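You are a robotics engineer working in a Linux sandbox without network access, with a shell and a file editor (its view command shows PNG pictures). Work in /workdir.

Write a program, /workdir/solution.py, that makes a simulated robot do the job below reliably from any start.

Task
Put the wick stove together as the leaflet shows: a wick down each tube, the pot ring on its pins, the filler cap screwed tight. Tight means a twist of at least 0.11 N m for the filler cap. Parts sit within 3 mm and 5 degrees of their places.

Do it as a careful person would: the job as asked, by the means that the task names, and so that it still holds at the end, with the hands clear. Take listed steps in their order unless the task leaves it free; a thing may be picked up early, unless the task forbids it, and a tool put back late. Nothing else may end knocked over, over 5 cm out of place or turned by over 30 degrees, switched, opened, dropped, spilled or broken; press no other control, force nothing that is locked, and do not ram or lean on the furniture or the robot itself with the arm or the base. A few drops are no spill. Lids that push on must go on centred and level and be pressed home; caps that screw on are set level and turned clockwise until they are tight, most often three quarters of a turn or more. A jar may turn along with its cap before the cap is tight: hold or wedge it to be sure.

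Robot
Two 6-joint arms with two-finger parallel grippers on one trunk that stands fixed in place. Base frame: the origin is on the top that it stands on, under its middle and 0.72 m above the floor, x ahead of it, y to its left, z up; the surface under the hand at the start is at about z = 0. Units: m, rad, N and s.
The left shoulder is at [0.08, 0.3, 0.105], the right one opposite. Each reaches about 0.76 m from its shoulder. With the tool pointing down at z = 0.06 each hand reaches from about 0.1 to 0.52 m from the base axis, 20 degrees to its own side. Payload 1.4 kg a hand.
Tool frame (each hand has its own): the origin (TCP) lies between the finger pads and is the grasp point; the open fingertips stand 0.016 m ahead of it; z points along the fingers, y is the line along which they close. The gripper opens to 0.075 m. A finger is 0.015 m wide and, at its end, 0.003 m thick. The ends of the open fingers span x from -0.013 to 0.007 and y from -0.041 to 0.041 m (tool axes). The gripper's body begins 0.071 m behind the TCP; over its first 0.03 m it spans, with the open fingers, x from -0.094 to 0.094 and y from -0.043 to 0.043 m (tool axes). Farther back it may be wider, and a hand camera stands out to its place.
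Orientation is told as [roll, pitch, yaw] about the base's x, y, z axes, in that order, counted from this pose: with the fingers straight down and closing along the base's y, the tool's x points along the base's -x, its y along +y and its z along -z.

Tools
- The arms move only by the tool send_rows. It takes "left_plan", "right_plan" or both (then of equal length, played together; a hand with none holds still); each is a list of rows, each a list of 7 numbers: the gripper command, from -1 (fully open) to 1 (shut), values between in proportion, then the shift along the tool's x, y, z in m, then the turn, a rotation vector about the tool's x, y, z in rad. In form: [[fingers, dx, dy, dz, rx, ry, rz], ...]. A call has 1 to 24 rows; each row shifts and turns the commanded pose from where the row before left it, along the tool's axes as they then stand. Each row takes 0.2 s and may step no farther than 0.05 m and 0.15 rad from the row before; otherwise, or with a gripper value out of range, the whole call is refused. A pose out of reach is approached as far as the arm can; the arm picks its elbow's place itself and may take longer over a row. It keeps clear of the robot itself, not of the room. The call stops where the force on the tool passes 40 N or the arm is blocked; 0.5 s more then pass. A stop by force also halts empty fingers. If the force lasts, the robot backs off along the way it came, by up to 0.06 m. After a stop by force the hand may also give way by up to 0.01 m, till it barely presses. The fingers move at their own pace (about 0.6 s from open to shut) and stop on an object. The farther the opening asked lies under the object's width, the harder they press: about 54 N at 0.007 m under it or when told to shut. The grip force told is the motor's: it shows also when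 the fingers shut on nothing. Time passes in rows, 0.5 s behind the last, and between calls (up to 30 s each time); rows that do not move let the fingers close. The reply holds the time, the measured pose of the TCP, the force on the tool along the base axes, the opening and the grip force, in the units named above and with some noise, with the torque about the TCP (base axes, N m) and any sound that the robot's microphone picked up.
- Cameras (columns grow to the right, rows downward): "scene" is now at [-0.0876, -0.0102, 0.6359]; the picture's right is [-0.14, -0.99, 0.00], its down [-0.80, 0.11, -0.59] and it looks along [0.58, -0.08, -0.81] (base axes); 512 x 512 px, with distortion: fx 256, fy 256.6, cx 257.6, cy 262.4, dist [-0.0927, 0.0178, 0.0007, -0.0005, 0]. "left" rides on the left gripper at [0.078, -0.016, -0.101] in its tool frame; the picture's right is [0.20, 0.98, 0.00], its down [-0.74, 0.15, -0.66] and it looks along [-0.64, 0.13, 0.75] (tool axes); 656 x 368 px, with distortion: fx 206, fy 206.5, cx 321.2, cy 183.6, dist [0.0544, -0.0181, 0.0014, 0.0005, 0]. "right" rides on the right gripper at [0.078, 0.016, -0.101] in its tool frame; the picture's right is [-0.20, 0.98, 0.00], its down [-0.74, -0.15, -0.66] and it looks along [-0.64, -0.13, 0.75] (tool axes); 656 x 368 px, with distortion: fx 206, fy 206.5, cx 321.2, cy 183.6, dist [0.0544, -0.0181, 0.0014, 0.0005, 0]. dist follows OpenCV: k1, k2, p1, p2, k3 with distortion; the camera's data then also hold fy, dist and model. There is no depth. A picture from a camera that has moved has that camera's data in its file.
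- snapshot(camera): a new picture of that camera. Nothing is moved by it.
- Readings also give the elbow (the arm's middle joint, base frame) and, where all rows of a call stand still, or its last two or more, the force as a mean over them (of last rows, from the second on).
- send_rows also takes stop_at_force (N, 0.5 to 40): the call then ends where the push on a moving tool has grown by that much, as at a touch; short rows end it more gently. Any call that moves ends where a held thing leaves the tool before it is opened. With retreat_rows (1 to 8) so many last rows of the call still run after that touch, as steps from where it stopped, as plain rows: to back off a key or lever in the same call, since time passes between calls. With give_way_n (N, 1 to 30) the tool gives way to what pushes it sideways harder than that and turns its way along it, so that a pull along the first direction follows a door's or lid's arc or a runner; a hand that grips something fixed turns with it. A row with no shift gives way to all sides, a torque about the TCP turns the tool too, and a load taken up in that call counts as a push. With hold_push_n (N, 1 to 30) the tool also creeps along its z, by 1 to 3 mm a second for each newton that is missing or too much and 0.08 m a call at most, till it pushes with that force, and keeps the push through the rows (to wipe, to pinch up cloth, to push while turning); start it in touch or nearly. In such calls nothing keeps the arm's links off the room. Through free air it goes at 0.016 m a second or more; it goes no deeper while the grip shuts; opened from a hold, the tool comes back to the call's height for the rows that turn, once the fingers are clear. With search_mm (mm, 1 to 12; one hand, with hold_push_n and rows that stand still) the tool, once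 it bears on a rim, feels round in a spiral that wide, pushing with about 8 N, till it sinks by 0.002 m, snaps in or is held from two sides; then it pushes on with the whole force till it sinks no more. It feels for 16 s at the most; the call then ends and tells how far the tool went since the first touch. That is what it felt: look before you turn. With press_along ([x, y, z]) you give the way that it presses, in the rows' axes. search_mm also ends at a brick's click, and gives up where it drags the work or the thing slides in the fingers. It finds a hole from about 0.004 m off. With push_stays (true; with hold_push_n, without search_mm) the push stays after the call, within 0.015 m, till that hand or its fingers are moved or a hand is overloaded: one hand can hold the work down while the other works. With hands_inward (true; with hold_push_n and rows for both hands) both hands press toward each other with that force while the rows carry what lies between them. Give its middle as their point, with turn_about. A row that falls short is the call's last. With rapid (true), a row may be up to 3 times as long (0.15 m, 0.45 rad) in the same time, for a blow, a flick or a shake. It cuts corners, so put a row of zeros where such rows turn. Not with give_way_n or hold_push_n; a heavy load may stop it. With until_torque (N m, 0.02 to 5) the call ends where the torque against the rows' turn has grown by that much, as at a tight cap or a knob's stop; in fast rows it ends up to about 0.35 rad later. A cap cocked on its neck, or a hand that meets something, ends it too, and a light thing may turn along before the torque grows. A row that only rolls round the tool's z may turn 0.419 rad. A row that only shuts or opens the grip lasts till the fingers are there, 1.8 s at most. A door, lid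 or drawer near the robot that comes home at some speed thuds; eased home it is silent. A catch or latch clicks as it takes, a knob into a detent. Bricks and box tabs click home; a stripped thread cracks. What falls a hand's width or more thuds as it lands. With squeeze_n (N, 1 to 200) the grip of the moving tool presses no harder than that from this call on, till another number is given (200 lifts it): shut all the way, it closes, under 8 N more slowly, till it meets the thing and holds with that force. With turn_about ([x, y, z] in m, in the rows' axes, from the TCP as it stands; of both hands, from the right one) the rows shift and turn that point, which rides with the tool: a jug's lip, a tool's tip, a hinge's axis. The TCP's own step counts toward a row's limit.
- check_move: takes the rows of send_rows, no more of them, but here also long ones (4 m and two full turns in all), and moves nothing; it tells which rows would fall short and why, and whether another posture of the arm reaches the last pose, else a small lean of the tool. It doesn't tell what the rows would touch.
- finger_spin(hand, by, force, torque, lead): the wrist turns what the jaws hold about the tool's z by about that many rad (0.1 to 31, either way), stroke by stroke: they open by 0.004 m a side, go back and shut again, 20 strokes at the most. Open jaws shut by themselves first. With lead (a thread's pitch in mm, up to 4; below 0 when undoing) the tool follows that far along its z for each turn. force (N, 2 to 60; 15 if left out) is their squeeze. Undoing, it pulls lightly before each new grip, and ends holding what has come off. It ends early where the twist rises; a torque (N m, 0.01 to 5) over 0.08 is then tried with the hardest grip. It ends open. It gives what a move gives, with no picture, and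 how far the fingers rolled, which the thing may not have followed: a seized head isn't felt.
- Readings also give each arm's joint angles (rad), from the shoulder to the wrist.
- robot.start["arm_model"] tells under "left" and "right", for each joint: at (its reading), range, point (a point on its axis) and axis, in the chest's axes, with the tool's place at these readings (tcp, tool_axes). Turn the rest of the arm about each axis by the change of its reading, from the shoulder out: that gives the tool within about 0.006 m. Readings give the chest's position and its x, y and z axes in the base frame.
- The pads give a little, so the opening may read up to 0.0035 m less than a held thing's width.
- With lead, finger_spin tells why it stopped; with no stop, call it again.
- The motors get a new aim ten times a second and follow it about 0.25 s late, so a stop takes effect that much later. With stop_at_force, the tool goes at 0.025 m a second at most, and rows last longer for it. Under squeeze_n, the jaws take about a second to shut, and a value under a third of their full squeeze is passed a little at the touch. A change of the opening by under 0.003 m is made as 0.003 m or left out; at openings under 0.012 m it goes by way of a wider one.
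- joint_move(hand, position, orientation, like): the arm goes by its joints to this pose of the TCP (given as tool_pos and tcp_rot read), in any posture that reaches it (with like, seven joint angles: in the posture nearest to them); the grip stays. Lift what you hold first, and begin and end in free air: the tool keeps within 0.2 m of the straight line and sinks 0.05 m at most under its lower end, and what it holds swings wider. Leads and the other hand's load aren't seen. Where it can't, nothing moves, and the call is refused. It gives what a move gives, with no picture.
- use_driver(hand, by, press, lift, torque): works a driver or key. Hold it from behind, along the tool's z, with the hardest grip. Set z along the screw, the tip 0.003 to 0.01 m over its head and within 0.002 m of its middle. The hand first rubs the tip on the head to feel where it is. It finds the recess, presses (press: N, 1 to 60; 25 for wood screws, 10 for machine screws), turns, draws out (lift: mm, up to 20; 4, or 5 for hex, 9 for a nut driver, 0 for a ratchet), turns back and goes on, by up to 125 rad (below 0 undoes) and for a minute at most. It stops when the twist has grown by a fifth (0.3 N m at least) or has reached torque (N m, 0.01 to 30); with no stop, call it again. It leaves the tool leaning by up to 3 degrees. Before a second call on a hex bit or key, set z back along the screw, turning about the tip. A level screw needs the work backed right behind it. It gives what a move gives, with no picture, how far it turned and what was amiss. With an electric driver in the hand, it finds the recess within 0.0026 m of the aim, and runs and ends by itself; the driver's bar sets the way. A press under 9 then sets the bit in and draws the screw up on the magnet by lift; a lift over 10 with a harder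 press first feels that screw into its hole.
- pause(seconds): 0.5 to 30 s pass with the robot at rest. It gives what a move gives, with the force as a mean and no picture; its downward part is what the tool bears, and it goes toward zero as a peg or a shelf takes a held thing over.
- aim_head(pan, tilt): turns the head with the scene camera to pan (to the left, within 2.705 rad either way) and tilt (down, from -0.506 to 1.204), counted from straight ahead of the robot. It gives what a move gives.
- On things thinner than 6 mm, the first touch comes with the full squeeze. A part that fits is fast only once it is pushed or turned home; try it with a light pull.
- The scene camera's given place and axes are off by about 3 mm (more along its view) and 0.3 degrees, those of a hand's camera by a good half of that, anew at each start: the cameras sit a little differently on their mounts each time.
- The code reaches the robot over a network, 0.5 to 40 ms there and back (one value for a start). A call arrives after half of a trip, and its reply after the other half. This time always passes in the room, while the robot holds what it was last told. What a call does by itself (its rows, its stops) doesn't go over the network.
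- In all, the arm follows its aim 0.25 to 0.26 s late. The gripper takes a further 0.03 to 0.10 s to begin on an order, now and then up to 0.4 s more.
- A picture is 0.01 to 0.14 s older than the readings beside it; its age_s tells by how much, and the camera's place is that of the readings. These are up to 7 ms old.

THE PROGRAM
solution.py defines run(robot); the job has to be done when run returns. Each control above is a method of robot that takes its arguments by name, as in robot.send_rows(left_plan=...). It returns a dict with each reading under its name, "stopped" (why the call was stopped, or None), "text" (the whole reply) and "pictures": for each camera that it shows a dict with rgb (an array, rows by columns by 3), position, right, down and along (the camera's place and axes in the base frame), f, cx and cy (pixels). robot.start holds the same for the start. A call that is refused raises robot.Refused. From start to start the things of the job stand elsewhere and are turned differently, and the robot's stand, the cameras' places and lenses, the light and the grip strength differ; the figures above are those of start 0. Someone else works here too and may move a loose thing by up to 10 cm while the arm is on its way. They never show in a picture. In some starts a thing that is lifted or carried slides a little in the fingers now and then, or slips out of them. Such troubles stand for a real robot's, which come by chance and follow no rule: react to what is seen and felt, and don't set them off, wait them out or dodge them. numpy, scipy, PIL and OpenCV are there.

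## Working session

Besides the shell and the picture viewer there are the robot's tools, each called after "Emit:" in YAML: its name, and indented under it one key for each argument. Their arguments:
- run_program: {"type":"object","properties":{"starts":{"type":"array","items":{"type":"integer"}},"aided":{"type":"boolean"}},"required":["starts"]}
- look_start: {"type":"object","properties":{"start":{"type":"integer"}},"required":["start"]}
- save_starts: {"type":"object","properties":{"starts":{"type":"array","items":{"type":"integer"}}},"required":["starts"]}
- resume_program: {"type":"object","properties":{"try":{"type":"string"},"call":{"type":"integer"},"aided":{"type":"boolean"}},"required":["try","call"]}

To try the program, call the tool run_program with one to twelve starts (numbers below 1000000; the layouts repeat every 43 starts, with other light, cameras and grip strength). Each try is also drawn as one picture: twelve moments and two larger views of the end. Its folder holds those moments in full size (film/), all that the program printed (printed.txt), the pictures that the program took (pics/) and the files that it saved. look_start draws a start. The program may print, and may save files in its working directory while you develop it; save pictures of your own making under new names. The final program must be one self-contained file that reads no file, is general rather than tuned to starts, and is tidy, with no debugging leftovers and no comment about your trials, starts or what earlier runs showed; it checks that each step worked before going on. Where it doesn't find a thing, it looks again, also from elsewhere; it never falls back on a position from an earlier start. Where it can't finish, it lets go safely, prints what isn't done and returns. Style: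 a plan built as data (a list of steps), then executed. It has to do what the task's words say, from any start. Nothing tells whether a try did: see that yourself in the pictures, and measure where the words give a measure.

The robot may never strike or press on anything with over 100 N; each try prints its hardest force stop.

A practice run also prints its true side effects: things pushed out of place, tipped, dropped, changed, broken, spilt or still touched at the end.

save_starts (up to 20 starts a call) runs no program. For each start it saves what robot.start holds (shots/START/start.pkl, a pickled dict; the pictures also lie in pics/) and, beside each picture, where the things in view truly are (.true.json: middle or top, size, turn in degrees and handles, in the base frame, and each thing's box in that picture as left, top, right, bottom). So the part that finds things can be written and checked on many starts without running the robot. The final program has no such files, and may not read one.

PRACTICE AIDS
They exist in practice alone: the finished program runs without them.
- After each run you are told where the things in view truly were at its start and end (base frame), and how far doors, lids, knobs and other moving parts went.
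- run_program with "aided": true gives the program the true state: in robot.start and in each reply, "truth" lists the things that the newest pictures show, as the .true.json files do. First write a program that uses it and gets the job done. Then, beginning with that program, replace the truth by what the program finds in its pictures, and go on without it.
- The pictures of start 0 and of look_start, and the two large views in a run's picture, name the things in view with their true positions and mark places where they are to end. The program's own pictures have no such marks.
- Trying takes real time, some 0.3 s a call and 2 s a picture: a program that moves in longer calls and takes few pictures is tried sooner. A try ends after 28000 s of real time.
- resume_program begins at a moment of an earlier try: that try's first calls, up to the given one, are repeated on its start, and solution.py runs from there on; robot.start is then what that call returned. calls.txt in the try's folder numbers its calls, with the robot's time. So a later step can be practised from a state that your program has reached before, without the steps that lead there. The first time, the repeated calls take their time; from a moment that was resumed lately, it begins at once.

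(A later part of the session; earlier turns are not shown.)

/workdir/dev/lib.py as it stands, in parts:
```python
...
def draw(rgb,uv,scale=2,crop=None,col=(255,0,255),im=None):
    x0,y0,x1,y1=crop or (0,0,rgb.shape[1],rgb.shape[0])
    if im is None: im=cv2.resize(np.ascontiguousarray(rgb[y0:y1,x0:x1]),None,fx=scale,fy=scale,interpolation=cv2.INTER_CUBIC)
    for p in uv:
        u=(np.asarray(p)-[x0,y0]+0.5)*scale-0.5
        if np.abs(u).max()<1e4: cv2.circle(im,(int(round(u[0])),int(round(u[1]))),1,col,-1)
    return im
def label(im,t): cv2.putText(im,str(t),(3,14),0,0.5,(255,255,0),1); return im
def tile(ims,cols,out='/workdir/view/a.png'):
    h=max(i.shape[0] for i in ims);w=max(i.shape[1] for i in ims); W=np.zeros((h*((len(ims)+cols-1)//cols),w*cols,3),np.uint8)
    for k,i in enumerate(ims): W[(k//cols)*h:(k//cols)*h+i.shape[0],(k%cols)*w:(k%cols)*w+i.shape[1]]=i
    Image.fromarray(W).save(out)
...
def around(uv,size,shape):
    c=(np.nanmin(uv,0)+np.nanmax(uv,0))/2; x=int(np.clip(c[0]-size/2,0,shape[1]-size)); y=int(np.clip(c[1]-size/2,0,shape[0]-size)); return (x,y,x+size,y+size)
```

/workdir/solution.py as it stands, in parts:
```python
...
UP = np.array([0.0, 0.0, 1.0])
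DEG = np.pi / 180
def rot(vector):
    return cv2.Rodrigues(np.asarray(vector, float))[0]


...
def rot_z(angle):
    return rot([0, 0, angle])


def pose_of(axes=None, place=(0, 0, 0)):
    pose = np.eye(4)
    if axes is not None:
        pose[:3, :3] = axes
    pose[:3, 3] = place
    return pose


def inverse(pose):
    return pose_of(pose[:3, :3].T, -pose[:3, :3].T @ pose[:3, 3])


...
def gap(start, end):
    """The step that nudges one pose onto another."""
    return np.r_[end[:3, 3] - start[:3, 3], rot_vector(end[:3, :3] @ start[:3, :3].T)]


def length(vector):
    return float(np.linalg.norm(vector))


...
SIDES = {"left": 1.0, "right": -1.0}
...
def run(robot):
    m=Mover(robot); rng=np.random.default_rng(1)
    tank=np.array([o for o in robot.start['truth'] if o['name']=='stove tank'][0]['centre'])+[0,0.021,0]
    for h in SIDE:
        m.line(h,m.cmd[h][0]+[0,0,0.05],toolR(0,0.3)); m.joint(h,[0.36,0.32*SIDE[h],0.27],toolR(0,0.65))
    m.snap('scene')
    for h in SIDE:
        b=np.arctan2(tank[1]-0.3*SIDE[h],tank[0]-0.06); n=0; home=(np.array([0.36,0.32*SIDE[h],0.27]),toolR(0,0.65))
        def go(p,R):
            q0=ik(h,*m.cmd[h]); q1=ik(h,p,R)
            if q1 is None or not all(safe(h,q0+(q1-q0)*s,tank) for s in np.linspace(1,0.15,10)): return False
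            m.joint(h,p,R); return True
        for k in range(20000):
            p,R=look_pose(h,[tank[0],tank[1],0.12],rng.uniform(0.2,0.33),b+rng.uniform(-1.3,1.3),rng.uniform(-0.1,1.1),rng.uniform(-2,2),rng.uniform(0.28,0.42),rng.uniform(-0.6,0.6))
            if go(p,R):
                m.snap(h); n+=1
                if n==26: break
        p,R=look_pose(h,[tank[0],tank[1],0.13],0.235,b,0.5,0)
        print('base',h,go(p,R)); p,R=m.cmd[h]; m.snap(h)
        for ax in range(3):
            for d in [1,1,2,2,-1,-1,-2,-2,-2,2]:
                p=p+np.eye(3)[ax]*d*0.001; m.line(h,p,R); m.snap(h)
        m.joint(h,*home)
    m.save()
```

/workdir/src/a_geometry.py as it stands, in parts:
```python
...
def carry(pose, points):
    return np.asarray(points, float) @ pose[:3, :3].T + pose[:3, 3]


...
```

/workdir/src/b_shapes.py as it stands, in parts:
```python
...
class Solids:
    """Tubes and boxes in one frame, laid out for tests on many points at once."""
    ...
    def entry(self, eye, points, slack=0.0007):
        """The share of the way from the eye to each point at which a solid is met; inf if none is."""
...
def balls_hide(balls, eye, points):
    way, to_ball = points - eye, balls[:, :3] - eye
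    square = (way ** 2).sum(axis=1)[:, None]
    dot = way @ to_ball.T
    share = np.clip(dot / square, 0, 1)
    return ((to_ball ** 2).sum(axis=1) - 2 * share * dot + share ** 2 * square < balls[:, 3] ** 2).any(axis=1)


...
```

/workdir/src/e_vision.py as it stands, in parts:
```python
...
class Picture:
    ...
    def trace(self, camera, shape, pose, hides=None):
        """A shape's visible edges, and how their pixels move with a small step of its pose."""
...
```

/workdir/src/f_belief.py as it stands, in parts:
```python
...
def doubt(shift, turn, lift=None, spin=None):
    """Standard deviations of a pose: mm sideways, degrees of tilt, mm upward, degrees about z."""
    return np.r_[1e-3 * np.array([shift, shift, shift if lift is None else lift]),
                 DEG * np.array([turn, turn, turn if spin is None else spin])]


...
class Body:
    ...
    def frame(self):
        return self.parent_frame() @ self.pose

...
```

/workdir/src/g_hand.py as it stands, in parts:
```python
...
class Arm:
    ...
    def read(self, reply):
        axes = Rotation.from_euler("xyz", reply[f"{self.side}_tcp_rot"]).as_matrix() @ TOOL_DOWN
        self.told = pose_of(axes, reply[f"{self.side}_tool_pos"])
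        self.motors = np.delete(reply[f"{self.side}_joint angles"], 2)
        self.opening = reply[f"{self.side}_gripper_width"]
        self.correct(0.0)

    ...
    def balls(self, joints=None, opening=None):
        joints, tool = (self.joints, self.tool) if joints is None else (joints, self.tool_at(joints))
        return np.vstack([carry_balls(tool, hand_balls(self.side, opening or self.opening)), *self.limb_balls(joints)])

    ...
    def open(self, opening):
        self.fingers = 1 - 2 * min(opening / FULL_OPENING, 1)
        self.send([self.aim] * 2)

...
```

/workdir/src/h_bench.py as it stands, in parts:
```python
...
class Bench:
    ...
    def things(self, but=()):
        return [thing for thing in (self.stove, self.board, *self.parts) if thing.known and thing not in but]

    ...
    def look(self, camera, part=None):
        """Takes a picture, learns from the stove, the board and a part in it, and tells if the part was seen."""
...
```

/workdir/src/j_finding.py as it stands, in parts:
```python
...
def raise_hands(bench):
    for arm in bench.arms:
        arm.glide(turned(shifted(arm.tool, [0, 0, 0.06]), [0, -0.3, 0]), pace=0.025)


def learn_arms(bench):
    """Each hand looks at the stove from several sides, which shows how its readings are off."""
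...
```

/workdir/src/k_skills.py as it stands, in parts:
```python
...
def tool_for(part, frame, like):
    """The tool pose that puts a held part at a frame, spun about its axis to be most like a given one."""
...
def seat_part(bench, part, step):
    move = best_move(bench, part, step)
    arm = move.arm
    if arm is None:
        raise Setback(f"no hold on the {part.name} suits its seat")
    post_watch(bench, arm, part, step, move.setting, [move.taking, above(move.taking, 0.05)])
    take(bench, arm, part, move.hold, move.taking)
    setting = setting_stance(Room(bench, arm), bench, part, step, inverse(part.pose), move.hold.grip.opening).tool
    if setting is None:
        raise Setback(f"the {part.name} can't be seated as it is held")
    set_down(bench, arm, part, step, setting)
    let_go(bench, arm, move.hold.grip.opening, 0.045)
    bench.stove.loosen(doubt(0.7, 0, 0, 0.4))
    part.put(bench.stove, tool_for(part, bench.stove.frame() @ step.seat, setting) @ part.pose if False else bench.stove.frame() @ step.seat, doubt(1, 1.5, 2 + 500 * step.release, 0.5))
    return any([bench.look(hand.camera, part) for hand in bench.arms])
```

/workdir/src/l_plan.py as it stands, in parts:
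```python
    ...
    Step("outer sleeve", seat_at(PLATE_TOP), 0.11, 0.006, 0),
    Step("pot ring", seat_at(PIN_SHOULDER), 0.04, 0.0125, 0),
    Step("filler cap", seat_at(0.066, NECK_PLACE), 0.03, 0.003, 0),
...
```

```bash
cd /workdir && python3 - <<'E'
import re
s=open('src/k_skills.py').read()
old=s[s.index("    part.put(bench.stove, tool_for("):]
new='''    part.put(bench.stove, bench.stove.frame() @ step.seat, doubt(1, 1.5, 2 + 500 * step.release, 0.5))
    return any([bench.look(hand.camera, part) for hand in bench.arms])
'''
open('src/k_skills.py','w').write(s.replace(old,new))
E
cat > src/m_run.py <<'E'


def run(robot):
    bench = Bench(robot)
    survey(bench)
    loose = list(bench.parts)
    for step in PLAN:
        part = next(part for part in loose if part.name == step.name)
        loose.remove(part)
        try:
            seat_part(bench, part, step)
        except Setback as setback:
            print("setback:", setback)
            return
E
cat > dev/hooks.py <<'E'


# ------------------------------------------------------------------ dev hooks
import pickle as _pk, time as _time, traceback as _tb
np.set_printoptions(precision=4, suppress=True, linewidth=220)
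_LOG = []
_OUT = []
_print = print
def print(*a, loud=True):
    line = f"[{_P.n} t={_P.t:.0f}] " + " ".join(map(str, a))
    _OUT.append(line)
    if loud: _print(line)
def _note(*a): print(*a, loud=False)
def _mm(d): return f"{(np.asarray(d[:3])*1000).round(1)} {(np.asarray(d[3:])/DEG).round(1)}"
class _P:
    n = 0; t = 0; truth = None; last = None; bench = None
    def __init__(s, robot): s.robot = robot; s.start = robot.start; s.Refused = robot.Refused; _P.truth = robot.start.get("truth")
    def __getattr__(s, name):
        def call(**k):
            _P.n += 1
            r = getattr(s.robot, name)(**k)
            _P.t = r.get("time", _P.t)
            if r.get("truth"): _P.truth = r["truth"]
            if name != "snapshot":
                _P.last = r
                hs = [h for h in SIDES if h + "_plan" in k or k.get("hand") == h]
                for h in hs:
                    _note(f"   {name} {h} rows={len(k.get(h+'_plan',()))} p={np.array(r[h+'_tool_pos'])} F={r[h+'_force']} T={r[h+'_wrist_torque']} w={r[h+'_gripper_width']} g={r[h+'_gripper_force']}",
                          {a: b for a, b in k.items() if 'plan' not in a} or "", r["stopped"] or "", [l for l in r["text"].split("\n") if "sound" in l or "heard" in l] or "")
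            return r
        return call
_sight = Bench.sight
def _sight_logged(bench, picture, camera, thing, *a, **k):
    before = thing.frame(); cam0 = camera.frame(); _FITS.clear()
    res = _sight(bench, picture, camera, thing, *a, **k)
    rel = gap(inverse(cam0) @ before, inverse(camera.frame()) @ thing.frame())
    who = "scene" if camera is bench.head else camera.parent.side
    _note(f"      see {who} {thing.name}: {res} " + " ".join(f"{m.score:.2f}/{m.extent:.0f}" for m in _FITS[:4] if m) + f" moved {length(rel[:3])*1000:.1f}mm {length(rel[3:])/DEG:.1f}deg")
    _LOG.append(dict(n=_P.n, who=who, cam=camera.frame(), name=thing.name, frame=thing.frame(), before=camera.frame() @ inverse(cam0) @ before, res=res,
                     all=[(t.name, t.frame()) for t in bench.things()], balls=np.vstack([a.balls() for a in bench.arms]).astype(np.float32), truth=_P.truth))
    return res
Bench.sight = _sight_logged
_FITS = []
_fit = fit
def fit(*a, **k):
    m = _fit(*a, **k); _FITS.append(m); return m
def _traced(name):
    f = globals()[name]
    def g(*a, **k):
        _note(f"> {name}", *[getattr(x, "name", getattr(x, "side", "")) for x in a]); t = _time.process_time()
        try: return f(*a, **k)
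        finally: _note(f"< {name} cpu {_time.process_time()-t:.1f}s")
    globals()[name] = g
for _n in "take set_down let_go post_watch seat_part learn_arms survey screw_cap".split():
    if _n in globals(): _traced(_n)
_off = off_seat
def off_seat(bench, part, step):
    r = _off(bench, part, step); _note(f"      off_seat {part.name}: side {r[0]*1000:.1f} up {r[1]*1000:.1f} tilt {r[2]/DEG:.1f}"); return r
_init = Bench.__init__
def _init2(s, robot): _init(s, robot); _P.bench = s
Bench.__init__ = _init2
_run = run
def run(robot):
    try:
        _run(_P(robot))
    except BaseException:
        print(_tb.format_exc())
    finally:
        b = _P.bench
        for a in b.arms: _note(a.side, "errors", _mm(a.errors[:6]), (a.errors[6:12] / DEG).round(2))
        for t in b.things(): _note(t.name, _mm(gap(b.stove.frame(), t.frame())))
        print("finished; cpu", round(_time.process_time()))
        _pk.dump(_LOG, open("log.pkl", "wb")); open("trace.txt", "w").write("\n".join(_OUT))
E
cat > dev/aid.py <<'E'


def _truth_frame(o, shape):
    c = np.array(o['centre']); t = o['tilt'] * DEG
    if o['name'] == 'pot ring': return pose_of(rot_z((o['yaw'] + 90) * DEG), c - [0, 0.009, 0.012])
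    out = np.array([np.sign(c[0] - 0.33), 0, 0.]); ax = rot(np.cross(UP, out) * t)
    return pose_of(ax, c - ax @ shape.middle)


def survey(bench):
    T = {o['name']: o for o in bench.robot.start['truth']}
    c = np.array(T['stove tank']['centre']) + [0, 0.021, 0]; c[2] = 0.015
    bench.stove.put(None, pose_of(None, c), doubt(0.3, 0.01, 0.1, 0.2)); bench.board.put(None, pose_of(None, c - STOVE_ON_BOARD), doubt(1, 0.01, 0.1, 0.2))
    bench.stove.known = bench.board.known = True
    raise_hands(bench)
    learn_arms(bench)
    for cam in ('left', 'right', 'scene'):
        T.update({o['name']: o for o in bench.robot.snapshot(camera=cam)['truth']})
    for i, p in enumerate(bench.parts):
        p.known = True
        if p.name == 'wick': p.put(bench.board, bench.board.frame() @ pose_of(None, WICK_HOLES[i]), doubt(0.6, 1, 0.3, 0))
        elif p.name in T: p.put(None, _truth_frame(T[p.name], p.shape), doubt(1.5, 1 if T[p.name]['tilt'] == 0 else 5))
        else: print('no truth for', p.name); p.put(None, pose_of(None, [0.25, -0.3, 0.015]), doubt(1, 0))
E
cat > dev/build.sh <<'E'
#!/bin/bash
cd /workdir; python3 - "$@" <<'P'
import glob,sys
t="\n\n".join(open(f).read().strip("\n")+"\n" for f in sorted(glob.glob('src/*.py')))
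for n in sys.argv[1:]: t+=open(f'dev/{n}.py').read()
open('solution.py','w').write(t); compile(t,'solution.py','exec'); print(len(t.split("\n")),'lines')
P
E
chmod +x dev/build.sh; dev/build.sh aid hooks
```

```text
1384 lines
```

Emit:
run_program:
  starts: [3]
  aided: true

```text
start 3: the program ran to its end; ended at 71 s after 38 calls; force stops 0; side effects: ks wick is still touched; picture: runs/010_start3/film.png
truly, at the start (base frame, m): waxed wick middle [0.3, 0.195, 0.044], turned -90.0 degrees; waxed wick middle [0.34, 0.195, 0.044], turned -90.0 degrees; waxed wick middle [0.38, 0.195, 0.044], turned -90.0 degrees; waxed wick middle [0.3, 0.155, 0.044], turned -90.0 degrees; waxed wick middle [0.34, 0.155, 0.044], turned -90.0 degrees; waxed wick middle [0.38, 0.155, 0.044], turned -90.0 degrees; inner sleeve middle [0.522, 0.166, 0.053], turned -168.0 degrees; outer sleeve middle [0.203, 0.351, 0.055], turned 36.0 degrees; wind shield middle [0.452, 0.345, 0.043], turned -105.0 degrees; flame spreader middle [0.204, -0.363, 0.028], turned 59.0 degrees; pot ring middle [0.42, -0.336, 0.039], turned -90.0 degrees; filler cap middle [0.295, -0.246, 0.024], turned -96.0 degrees; wick stove leaflet middle [0.628, -0.29, 0.133], turned -90.0 degrees; stove tank middle [0.315, -0.041, 0.111], turned -90.0 degrees; wick board middle [0.36, -0.03, 0.022], turned -90.0 degrees
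truly, at the end (base frame, m): waxed wick middle [0.3, 0.196, 0.098], turned -91.0 degrees; waxed wick middle [0.34, 0.195, 0.044], turned -90.0 degrees; waxed wick middle [0.38, 0.195, 0.044], turned -90.0 degrees; waxed wick middle [0.3, 0.155, 0.044], turned -90.0 degrees; waxed wick middle [0.34, 0.155, 0.044], turned -90.0 degrees; waxed wick middle [0.38, 0.155, 0.044], turned -90.0 degrees; inner sleeve middle [0.522, 0.166, 0.053], turned -168.0 degrees; outer sleeve middle [0.203, 0.351, 0.055], turned 36.0 degrees; wind shield middle [0.452, 0.345, 0.043], turned -105.0 degrees; flame spreader middle [0.204, -0.363, 0.028], turned 59.0 degrees; pot ring middle [0.42, -0.336, 0.039], turned -90.0 degrees; stove tank middle [0.315, -0.041, 0.111], turned -90.0 degrees; wick board middle [0.36, -0.03, 0.022], turned -90.0 degrees
[38 t=71] setback: the wick can't be seated as it is held
[38 t=71] finished; cpu 9
```

```bash
cd /workdir && cut -c1-230 runs/010_start3/trace.txt
```

```text
[0 t=0] > survey 
[1 t=1]    send_rows left rows=4 p=[0.3975 0.2965 0.1694] F=[-0.1, 0.5, -1.2] T=[-0.04, -0.02, 0.01] w=0.075 g=0.1   
[2 t=3]    send_rows right rows=4 p=[ 0.398  -0.2967  0.1775] F=[2.0, 0.0, 1.2] T=[-0.02, 0.02, 0.0] w=0.075 g=0.0   
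[2 t=3] > learn_arms 
[3 t=6]    send_rows left rows=12 p=[0.2307 0.0987 0.2795] F=[0.1, -0.6, -0.1] T=[-0.03, -0.03, 0.03] w=0.075 g=0.0   
[4 t=6]       see left stove: True 0.77/386 0.77/386 moved 5.9mm 4.7deg
[4 t=6]       see left board: True 0.61/169 moved 2.4mm 0.2deg
[5 t=10]    send_rows left rows=17 p=[ 0.3392 -0.0991  0.3377] F=[-0.2, 0.8, -0.9] T=[-0.02, -0.01, -0.06] w=0.075 g=0.1   
[6 t=10]       see left stove: True 0.74/495 0.74/495 moved 4.3mm 0.7deg
[6 t=10]       see left board: True 0.70/162 moved 0.9mm 0.1deg
[7 t=16]    send_rows left rows=24 p=[0.3973 0.0383 0.277 ] F=[-3.8, 2.0, -5.1] T=[-0.01, -0.07, 0.07] w=0.075 g=0.0   
[8 t=17]    send_rows left rows=2 p=[0.3989 0.0393 0.2758] F=[3.1, -2.3, 2.8] T=[0.06, 0.09, 0.04] w=0.075 g=0.0   
[9 t=17]       see left stove: True 0.74/456 0.74/455 moved 1.0mm 0.2deg
[9 t=17]       see left board: True 0.83/100 moved 0.4mm 0.1deg
[10 t=20]    send_rows left rows=7 p=[0.3107 0.0244 0.2122] F=[0.5, -1.2, 1.0] T=[-0.01, 0.01, -0.04] w=0.075 g=0.0   
[11 t=20]       see left stove: True 0.73/466 0.73/466 moved 1.2mm 0.2deg
[11 t=20]       see left board: True 0.74/107 moved 0.1mm 0.1deg
[12 t=26]    send_rows left rows=24 p=[0.3958 0.2933 0.1701] F=[-4.4, -0.6, -4.2] T=[0.07, -0.09, 0.04] w=0.075 g=0.1   
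[13 t=26]    send_rows left rows=1 p=[0.3959 0.2934 0.1702] F=[-1.0, -0.4, 0.4] T=[0.0, -0.01, 0.01] w=0.075 g=0.1   
[14 t=31]    send_rows right rows=20 p=[ 0.3568 -0.1358  0.3132] F=[0.6, 0.6, 1.2] T=[-0.05, 0.02, 0.01] w=0.075 g=0.0   
[15 t=31]       see right stove: True 0.76/413 0.76/413 moved 17.3mm 6.5deg
[15 t=31]       see right board: True 0.66/135 moved 0.5mm 0.1deg
[16 t=37]    send_rows right rows=21 p=[0.248  0.0451 0.2833] F=[-0.3, -1.1, -1.2] T=[0.02, 0.01, 0.03] w=0.075 g=0.0   
[17 t=37]       see right stove: True 0.81/452 0.81/452 moved 2.4mm 0.7deg
[17 t=37]       see right board: True 0.60/117 moved 0.4mm 0.0deg
[18 t=41]    send_rows right rows=16 p=[ 0.1636 -0.0843  0.248 ] F=[-0.7, 0.4, 1.1] T=[-0.02, 0.0, -0.03] w=0.075 g=0.1   
[19 t=41]       see right stove: True 0.71/354 0.70/354 moved 3.1mm 0.4deg
[19 t=41]       see right board: True 0.50/87 moved 0.2mm 0.1deg
[20 t=44]    send_rows right rows=10 p=[ 0.3261 -0.1011  0.2049] F=[-0.5, -0.6, -1.3] T=[-0.02, -0.02, -0.03] w=0.075 g=0.0   
[21 t=44]       see right stove: True 0.82/404 0.82/404 moved 1.7mm 0.4deg
[21 t=44]       see right board: True 0.66/132 moved 0.1mm 0.0deg
[22 t=47]    send_rows right rows=10 p=[ 0.3947 -0.3006  0.1813] F=[-1.1, 0.7, -0.2] T=[0.05, 0.01, -0.04] w=0.075 g=0.2   
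[22 t=47] < learn_arms cpu 4.5s
[25 t=47] < survey cpu 4.6s
[25 t=47] > seat_part  wick wick
[25 t=47] > post_watch  right wick wick  
[26 t=54]    send_rows left rows=22 p=[0.4809 0.1518 0.2036] F=[0.1, 0.9, -0.1] T=[0.0, 0.04, 0.02] w=0.075 g=0.1   
[26 t=54] < post_watch cpu 1.9s
[26 t=54] > take  right wick  
[27 t=56]    send_rows right rows=2 p=[ 0.3946 -0.301   0.181 ] F=[0.7, 0.1, -0.1] T=[-0.01, -0.03, 0.01] w=0.0198 g=0.2   
[28 t=62]    send_rows right rows=24 p=[0.3097 0.1817 0.1305] F=[-4.0, -6.8, -1.9] T=[0.0, -0.01, -0.07] w=0.0198 g=0.0   
[29 t=63]    send_rows right rows=2 p=[0.3067 0.1889 0.1308] F=[-1.1, -1.6, -0.7] T=[-0.01, -0.04, -0.01] w=0.0198 g=0.0   
[30 t=63]       see right stove: True 0.90/16 0.95/16 moved 1.2mm 0.2deg
[30 t=63]       see right board: True 0.81/81 moved 0.9mm 0.3deg
[30 t=63]       see right wick: True 0.63/31 0.64/31 moved 0.3mm 0.1deg
[31 t=64]    send_rows right rows=3 p=[0.3033 0.1941 0.1002] F=[2.7, 2.7, 1.8] T=[-0.04, -0.02, 0.02] w=0.0198 g=0.2   
[32 t=64]       see right stove: True 0.84/15 0.85/15 moved 1.2mm 0.2deg
[32 t=64]       see right board: True 0.82/79 moved 0.5mm 0.1deg
[32 t=64]       see right wick: True 0.53/34 0.58/28 moved 0.3mm 0.2deg
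[33 t=66]    send_rows right rows=3 p=[0.3013 0.1939 0.0811] F=[3.0, 5.9, 1.7] T=[-0.05, 0.02, 0.0] w=0.0198 g=0.1   
[34 t=66]    send_rows right rows=2 p=[0.3016 0.1925 0.078 ] F=[1.1, 3.1, 0.9] T=[0.0, 0.02, -0.04] w=0.0198 g=0.1   
[35 t=67]    send_rows right rows=2 p=[0.302  0.1926 0.0787] F=[0.4, 0.9, 0.4] T=[-0.05, 0.01, -0.01] w=0.0198 g=0.0   
[36 t=70]    send_rows right rows=4 p=[0.3028 0.1927 0.08  ] F=[-0.5, -0.3, -0.5] T=[0.01, -0.04, -0.01] w=0.007 g=45.9 {'squeeze_n': 20}  
[37 t=71]    send_rows right rows=6 p=[0.3023 0.1926 0.1324] F=[-3.6, -6.5, -3.6] T=[0.07, 0.01, 0.06] w=0.007 g=45.8   
[38 t=71]       see right stove: True 0.96/11 0.96/11 moved 0.7mm 0.1deg
[38 t=71]       see right board: True 0.82/79 moved 0.3mm 0.1deg
[38 t=71]       see right wick: True 0.51/40 0.59/37 moved 6.4mm 9.6deg
[38 t=71] < take cpu 1.3s
[38 t=71] < seat_part cpu 3.7s
[38 t=71] setback: the wick can't be seated as it is held
[38 t=71] left errors [-4.1  0.8  3.7] [ 0.7 -0.1 -0. ] [ 0.16  0.35 -0.34 -0.05  0.23 -4.42]
[38 t=71] right errors [-2.7 -2.7 -1.4] [-0.1 -1.1  0. ] [ 0.1   0.83 -0.09 -0.25  0.98  6.83]
[38 t=71] stove [0. 0. 0.] [0. 0. 0.]
[38 t=71] board [44.8 -9.7 -0.1] [ 0. -0. -0.]
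[38 t=71] wick [-12.5 220.9  51.2] [-7.3  5.3  0.1]
[38 t=71] wick [-15.1 175.3  -0.1] [ 0. -0. -0.]
[38 t=71] wick [ 24.9 215.3  -0.1] [ 0. -0. -0.]
[38 t=71] wick [ 24.9 175.3  -0.1] [ 0. -0. -0.]
[38 t=71] wick [ 64.9 215.3  -0.1] [ 0. -0. -0.]
[38 t=71] wick [ 64.9 175.3  -0.1] [ 0. -0. -0.]
[38 t=71] inner sleeve [207.1 185.8   0.2] [0. 0. 0.]
[38 t=71] flame spreader [-110.9 -343.2    0.6] [0. 0. 0.]
[38 t=71] wind shield [137.1 364.8   0.4] [0. 0. 0.]
[38 t=71] outer sleeve [-111.9  370.8   -0.2] [0. 0. 0.]
[38 t=71] pot ring [ 105.1 -325.2   11.9] [0. 0. 0.]
[38 t=71] filler cap [ -19.9 -226.2    0.4] [0. 0. 0.]
[38 t=71] finished; cpu 9
```

View /workdir/runs/010_start3/film.png

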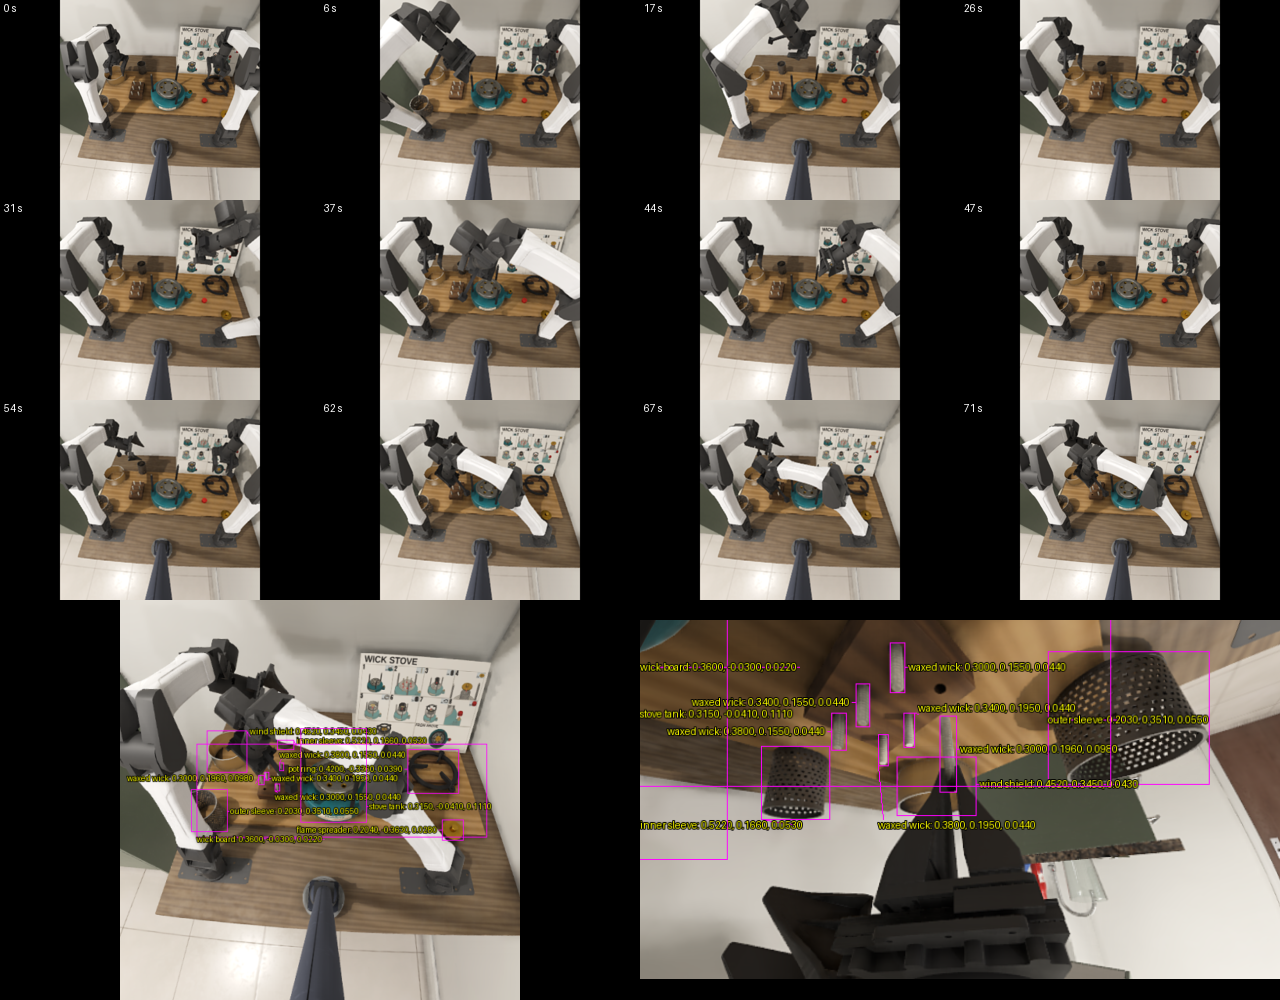

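```bash
cd /workdir && cat > dev/ov.py <<'E'
"""ov.py RUN name n1 n2 ... : overlays of logged sightings (cyan before, magenta after). name '*' = all sighted in that picture"""
from lib import *
import os
def shape_of(name): return {'stove':STOVE,'board':BOARD}.get(name) or KINDS[name].shape
def load_pic(run,n,who):
    j=json.load(open(f'{run}/pics/{n:03d}_{who}.json')); j['rgb']=np.array(Image.open(f'{run}/pics/{n:03d}_{who}.png').convert('RGB')); return j
def runs(r): return glob.glob(f'/workdir/runs/{r}*')[0]
def hides_of(l):
    eye=l['cam'][:3,3]; b=l['balls']; b=b[np.linalg.norm(b[:,:3]-eye,axis=1)>b[:,3]+0.015]+[0,0,0,0.0015]
    S=Solids([(f,shape_of(n).solids) for n,f in l['all'] if not (n==l['name'] and np.abs(f-l['frame']).max()<1e-9)]+[(np.eye(4),ROBOT_STAND[1:])])
    return lambda P:(S.entry(eye,P)<1)|balls_hide(b,eye,P)
if __name__=='__main__':
    run=runs(sys.argv[1]); L=pickle.load(open(run+'/log.pkl','rb')); name=sys.argv[2]; ims=[]
    size=int(os.environ.get('S',110)); ns=list(map(int,sys.argv[3:])); out=int(os.environ.get('O',440)); raw=os.environ.get('RAW')
    for n in ns:
        ls=[l for l in L if l['n']==n and (name=='*' or name in l['name'])]
        if not ls: print('none at',n); continue
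        shot=load_pic(run,n,ls[0]['who']); pic=Picture(shot); im=None
        uvs=[[pic.trace(l['cam'],shape_of(l['name']),l[k],hides_of(l)).pixels for l in ls] for k in ('before','frame')]
        a,b=(np.vstack(u) for u in uvs)
        crop=around(b if len(b) else np.array([[328,184.]]),size,shot['rgb'].shape) if size<368 else None; sc=out/size if crop else 1.5
        if raw: ims.append(label(draw(shot['rgb'],[],sc,crop),n))
        im=draw(shot['rgb'],a,sc,crop,(0,255,255)); im=draw(shot['rgb'],b,sc,crop,im=im); ims.append(label(im,f"{n} {ls[0]['who']} {ls[-1]['res']}"))
    tile(ims,min(len(ims),int(os.environ.get('C',3))))
E
RAW=1 C=4 O=360 python3 dev/ov.py 010 wick 30 32 38; cat runs/010_start3/pics/038_right.json | head -c 600; ls runs/010_start3/pics | tail -4; sed -n 34,38p runs/010_start3/calls.txt
```

```text
{"position": [0.2424, 0.0883, 0.1778], "right": [-0.8248, 0.5616, 0.0663], "down": [0.2366, 0.2362, 0.9425], "along": [0.5136, 0.793, -0.3276], "f": 206.0, "cx": 321.2, "cy": 183.6, "fy": 206.5, "dist": [0.0544, -0.0181, 0.0014, 0.0005, 0], "model": "radial", "age_s": 0.043}040_right.json
040_right.png
047_right.json
047_right.png
34 66.5 s send_rows
35 67.4 s send_rows
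36 69.6 s send_rows
37 71.3 s send_rows
38 71.3 s snapshotTraceback (most recent call last):
  File "/workdir/dev/ov.py", line 18, in <module>
    shot=load_pic(run,n,ls[0]['who']); pic=Picture(shot); im=None
  File "/workdir/dev/ov.py", line 6, in load_pic
    j=json.load(open(f'{run}/pics/{n:03d}_{who}.json')); j['rgb']=np.array(Image.open(f'{run}/pics/{n:03d}_{who}.png').convert('RGB')); return j
                ~~~~^^^^^^^^^^^^^^^^^^^^^^^^^^^^^^^^^^
FileNotFoundError: [Errno 2] No such file or directory: '/workdir/runs/010_start3/pics/032_right.json'
```

View /workdir/view/a.png

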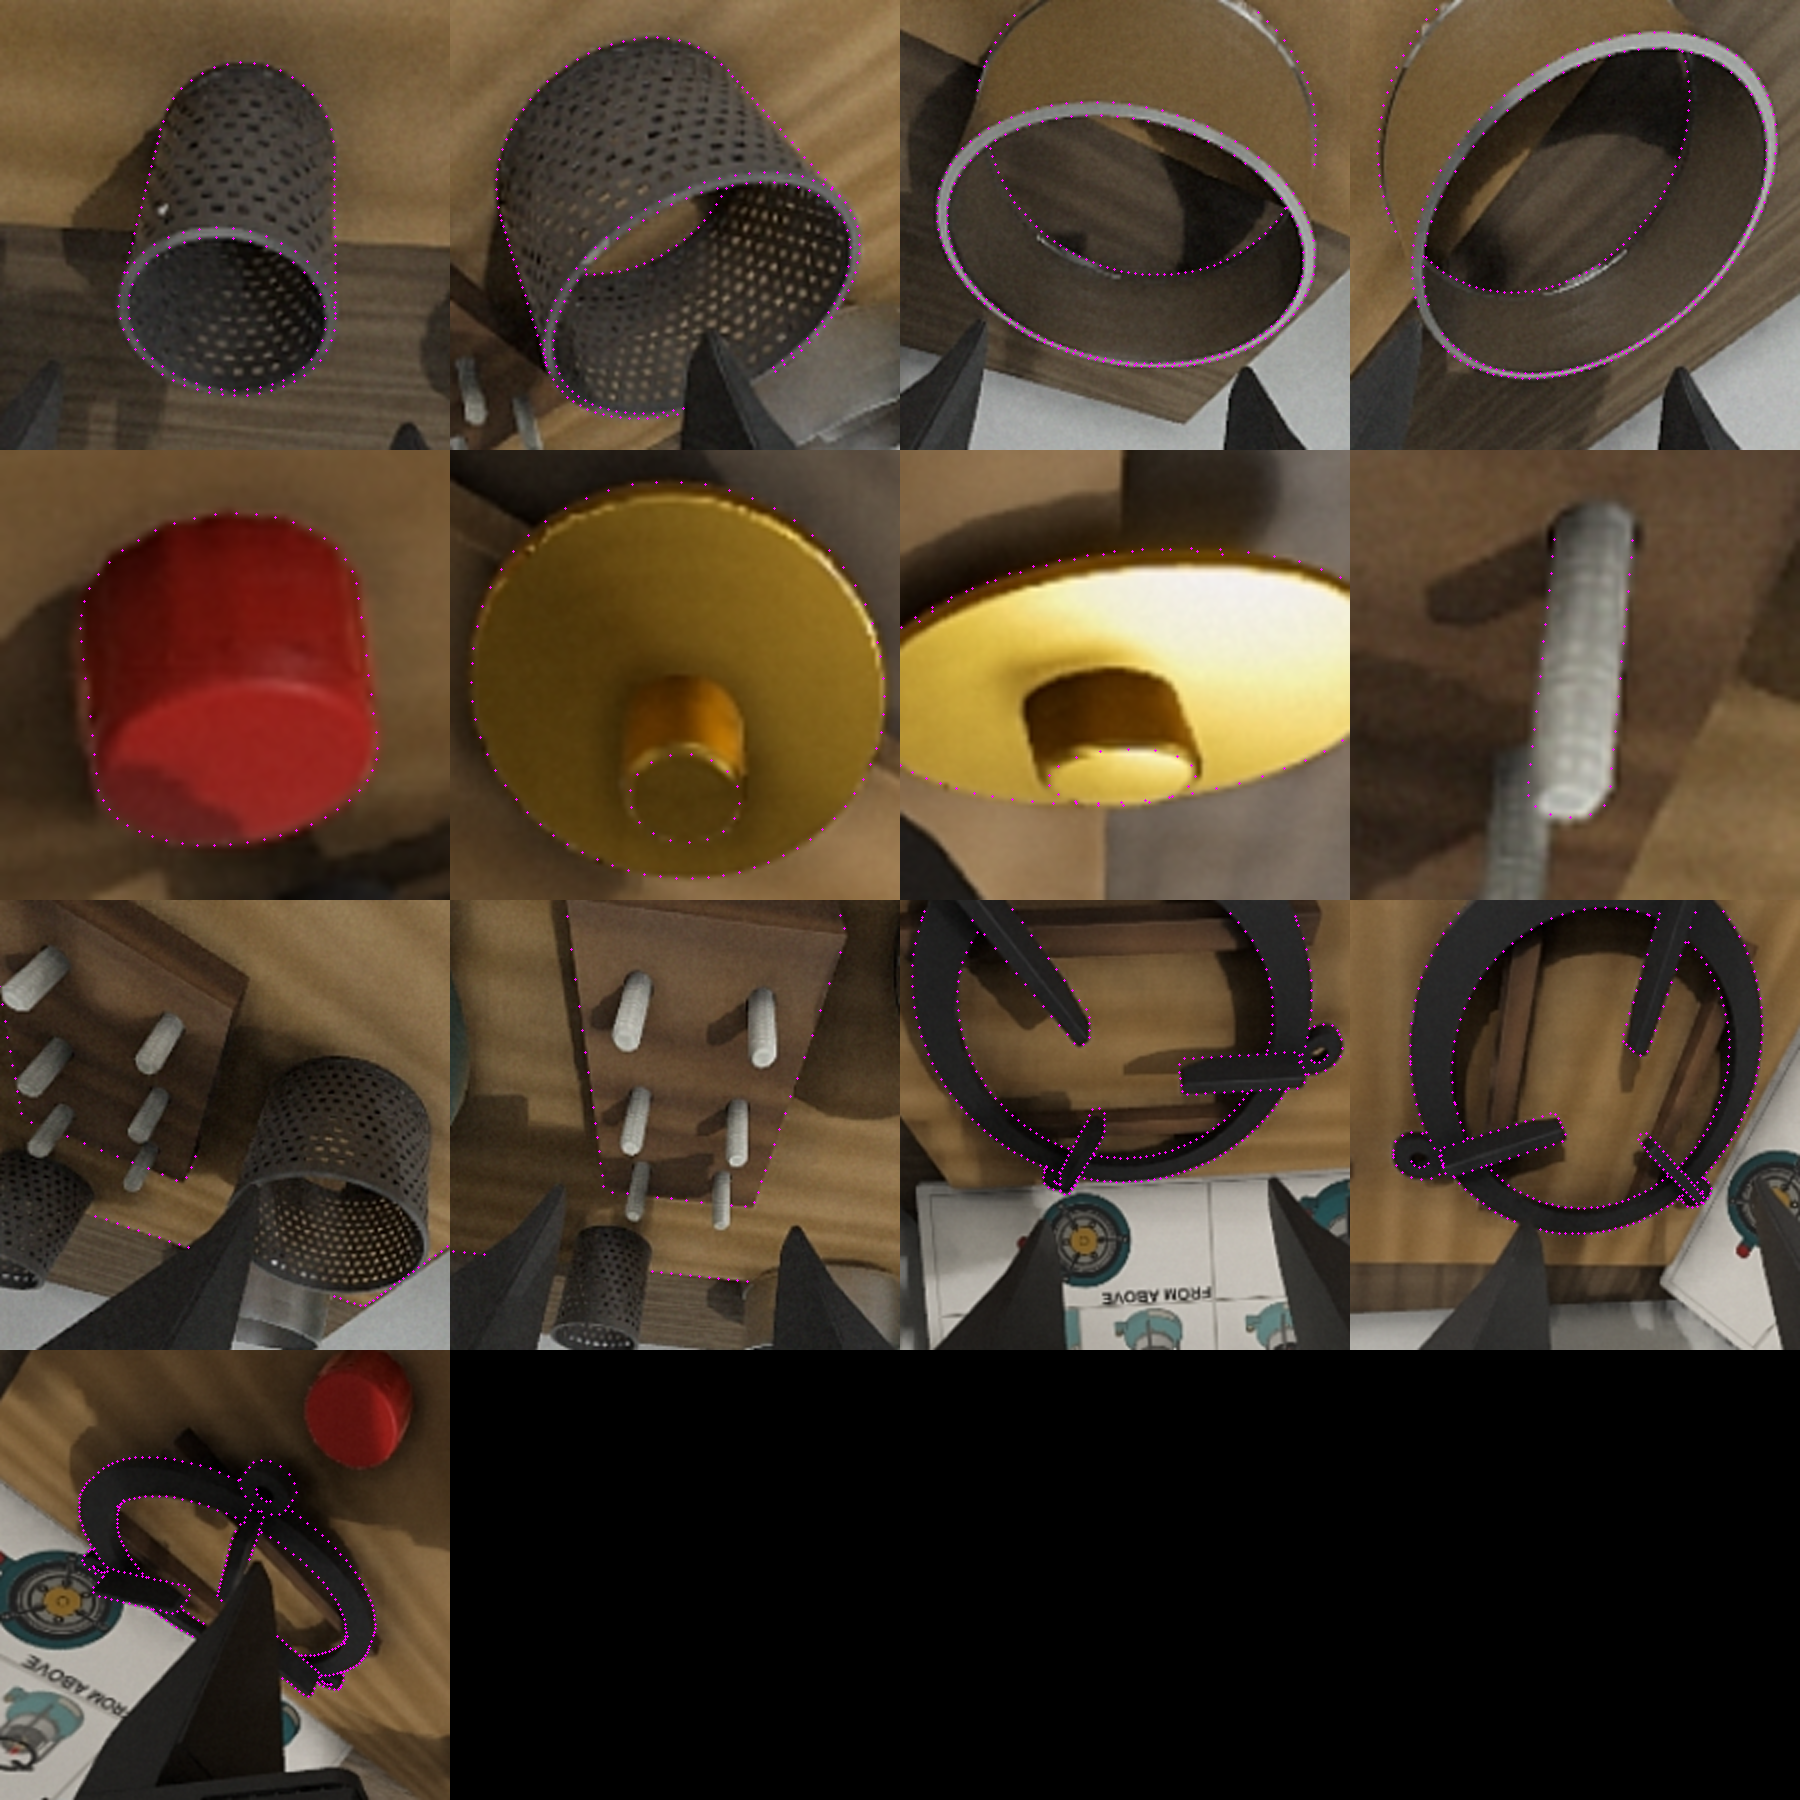

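```bash
cd /workdir && python3 - <<'E'
s=open('dev/ov.py').read()
old=s[s.index("def load_pic"):s.index("def runs")]
new='''def load_pic(run,n,who=None):
    calls=[l.split() for l in open(run+'/calls.txt')]; snaps=[int(c[0]) for c in calls if c[3]=='snapshot']
    files=sorted([f for f in glob.glob(run+'/pics/*.json') if 'true' not in f and not os.path.basename(f).startswith('000')],key=lambda f:int(os.path.basename(f).split('_')[0]))
    f=files[snaps.index(n+OFFSET(run))-len(snaps)]
    j=json.load(open(f)); j['rgb']=np.array(Image.open(f[:-4]+'png').convert('RGB')); return j
def OFFSET(run): return int(os.environ.get('OFF',0))
'''
open('dev/ov.py','w').write(s.replace(old,new))
E
ls runs/010_start3/pics | tr '\n' ' '; grep -c snapshot runs/010_start3/calls.txt; RAW=1 C=4 O=360 python3 dev/ov.py 010 wick 30 32 38
```

```text
000_left.json 000_left.png 000_right.json 000_right.png 000_scene.json 000_scene.png 005_left.json 005_left.png 007_left.json 007_left.png 011_left.json 011_left.png 013_left.json 013_left.png 019_right.json 019_right.png 022_right.json 022_right.png 024_right.json 024_right.png 027_right.json 027_right.png 029_left.json 029_left.png 030_right.json 030_right.png 031_scene.json 031_scene.png 038_right.json 038_right.png 040_right.json 040_right.png 047_right.json 047_right.png 14
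```

View /workdir/view/a.png

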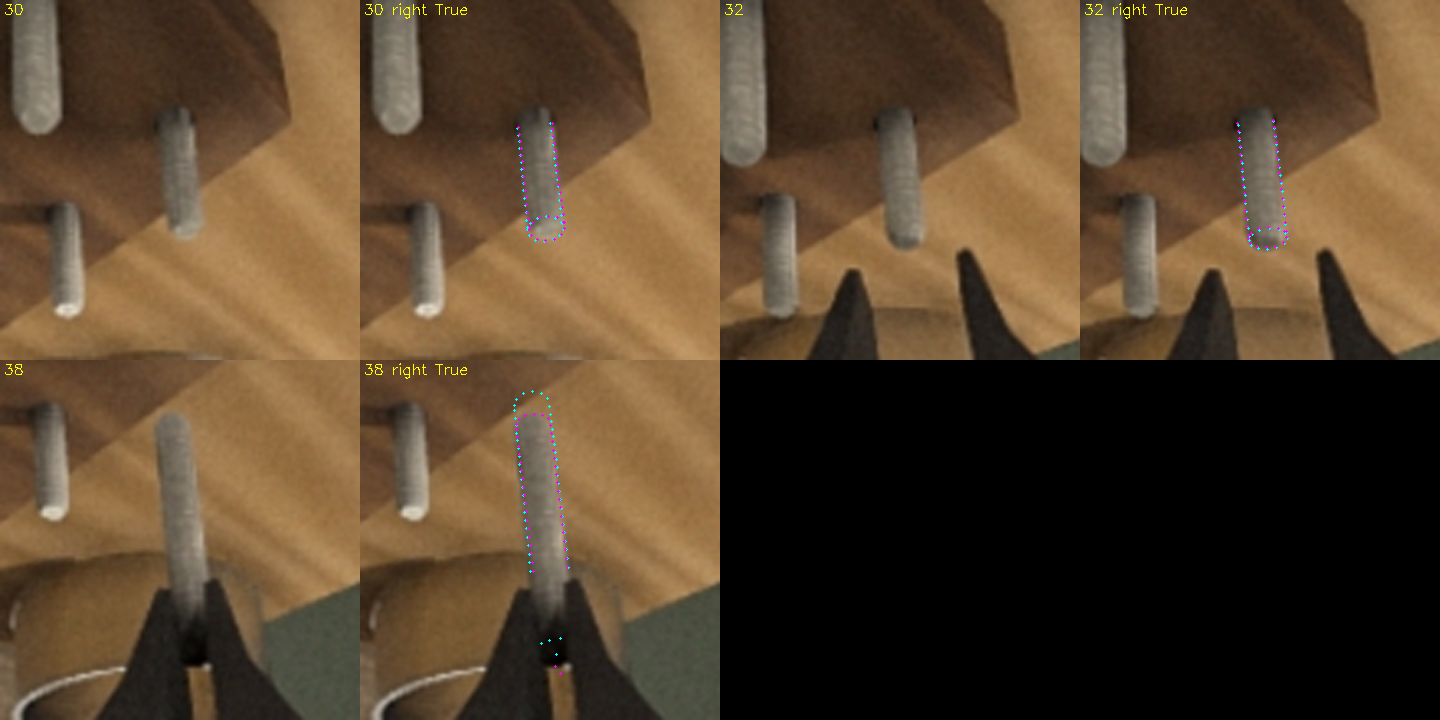

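```bash
cd /workdir && cat > dev/t.py <<'E'
from ov import *
run=runs('010'); L=pickle.load(open(run+'/log.pkl','rb'))
for l in L:
    if l['name']=='wick':
        print(l['n'],carry(l['before'],WICK.middle),l['before'][:3,2],carry(l['frame'],WICK.middle),l['frame'][:3,2],[o for o in l['truth'] if o['name']=='waxed wick'][0])
shot=load_pic(run,38); tile([draw(shot['rgb'],[],9,(270,80,350,200))],1)
E
python3 dev/t.py
```

```text
30 [0.2999 0.1956 0.044 ] [ 0.0001 -0.0002  1.    ] [0.2996 0.1957 0.0439] [-0.0005  0.0012  1.    ] {'name': 'waxed wick', 'centre': [0.3, 0.195, 0.044], 'size': [0.008, 0.008, 0.058], 'yaw': -90.0, 'tilt': 0, 'foot_top_z': [0.015, 0.073]}
32 [0.2996 0.1956 0.0441] [-0.0003  0.0003  1.    ] [0.2997 0.1955 0.0438] [ 0.001  -0.0035  1.    ] {'name': 'waxed wick', 'centre': [0.3, 0.195, 0.044], 'size': [0.008, 0.008, 0.058], 'yaw': -90.0, 'tilt': 0, 'foot_top_z': [0.015, 0.073]}
38 [0.2983 0.1958 0.0957] [-0.0034 -0.0105  0.9999] [0.3051 0.2047 0.0949] [0.0925 0.1267 0.9876] {'name': 'waxed wick', 'centre': [0.3, 0.196, 0.098], 'size': [0.008, 0.008, 0.058], 'yaw': -91.0, 'tilt': 1, 'foot_top_z': [0.069, 0.127]}
```

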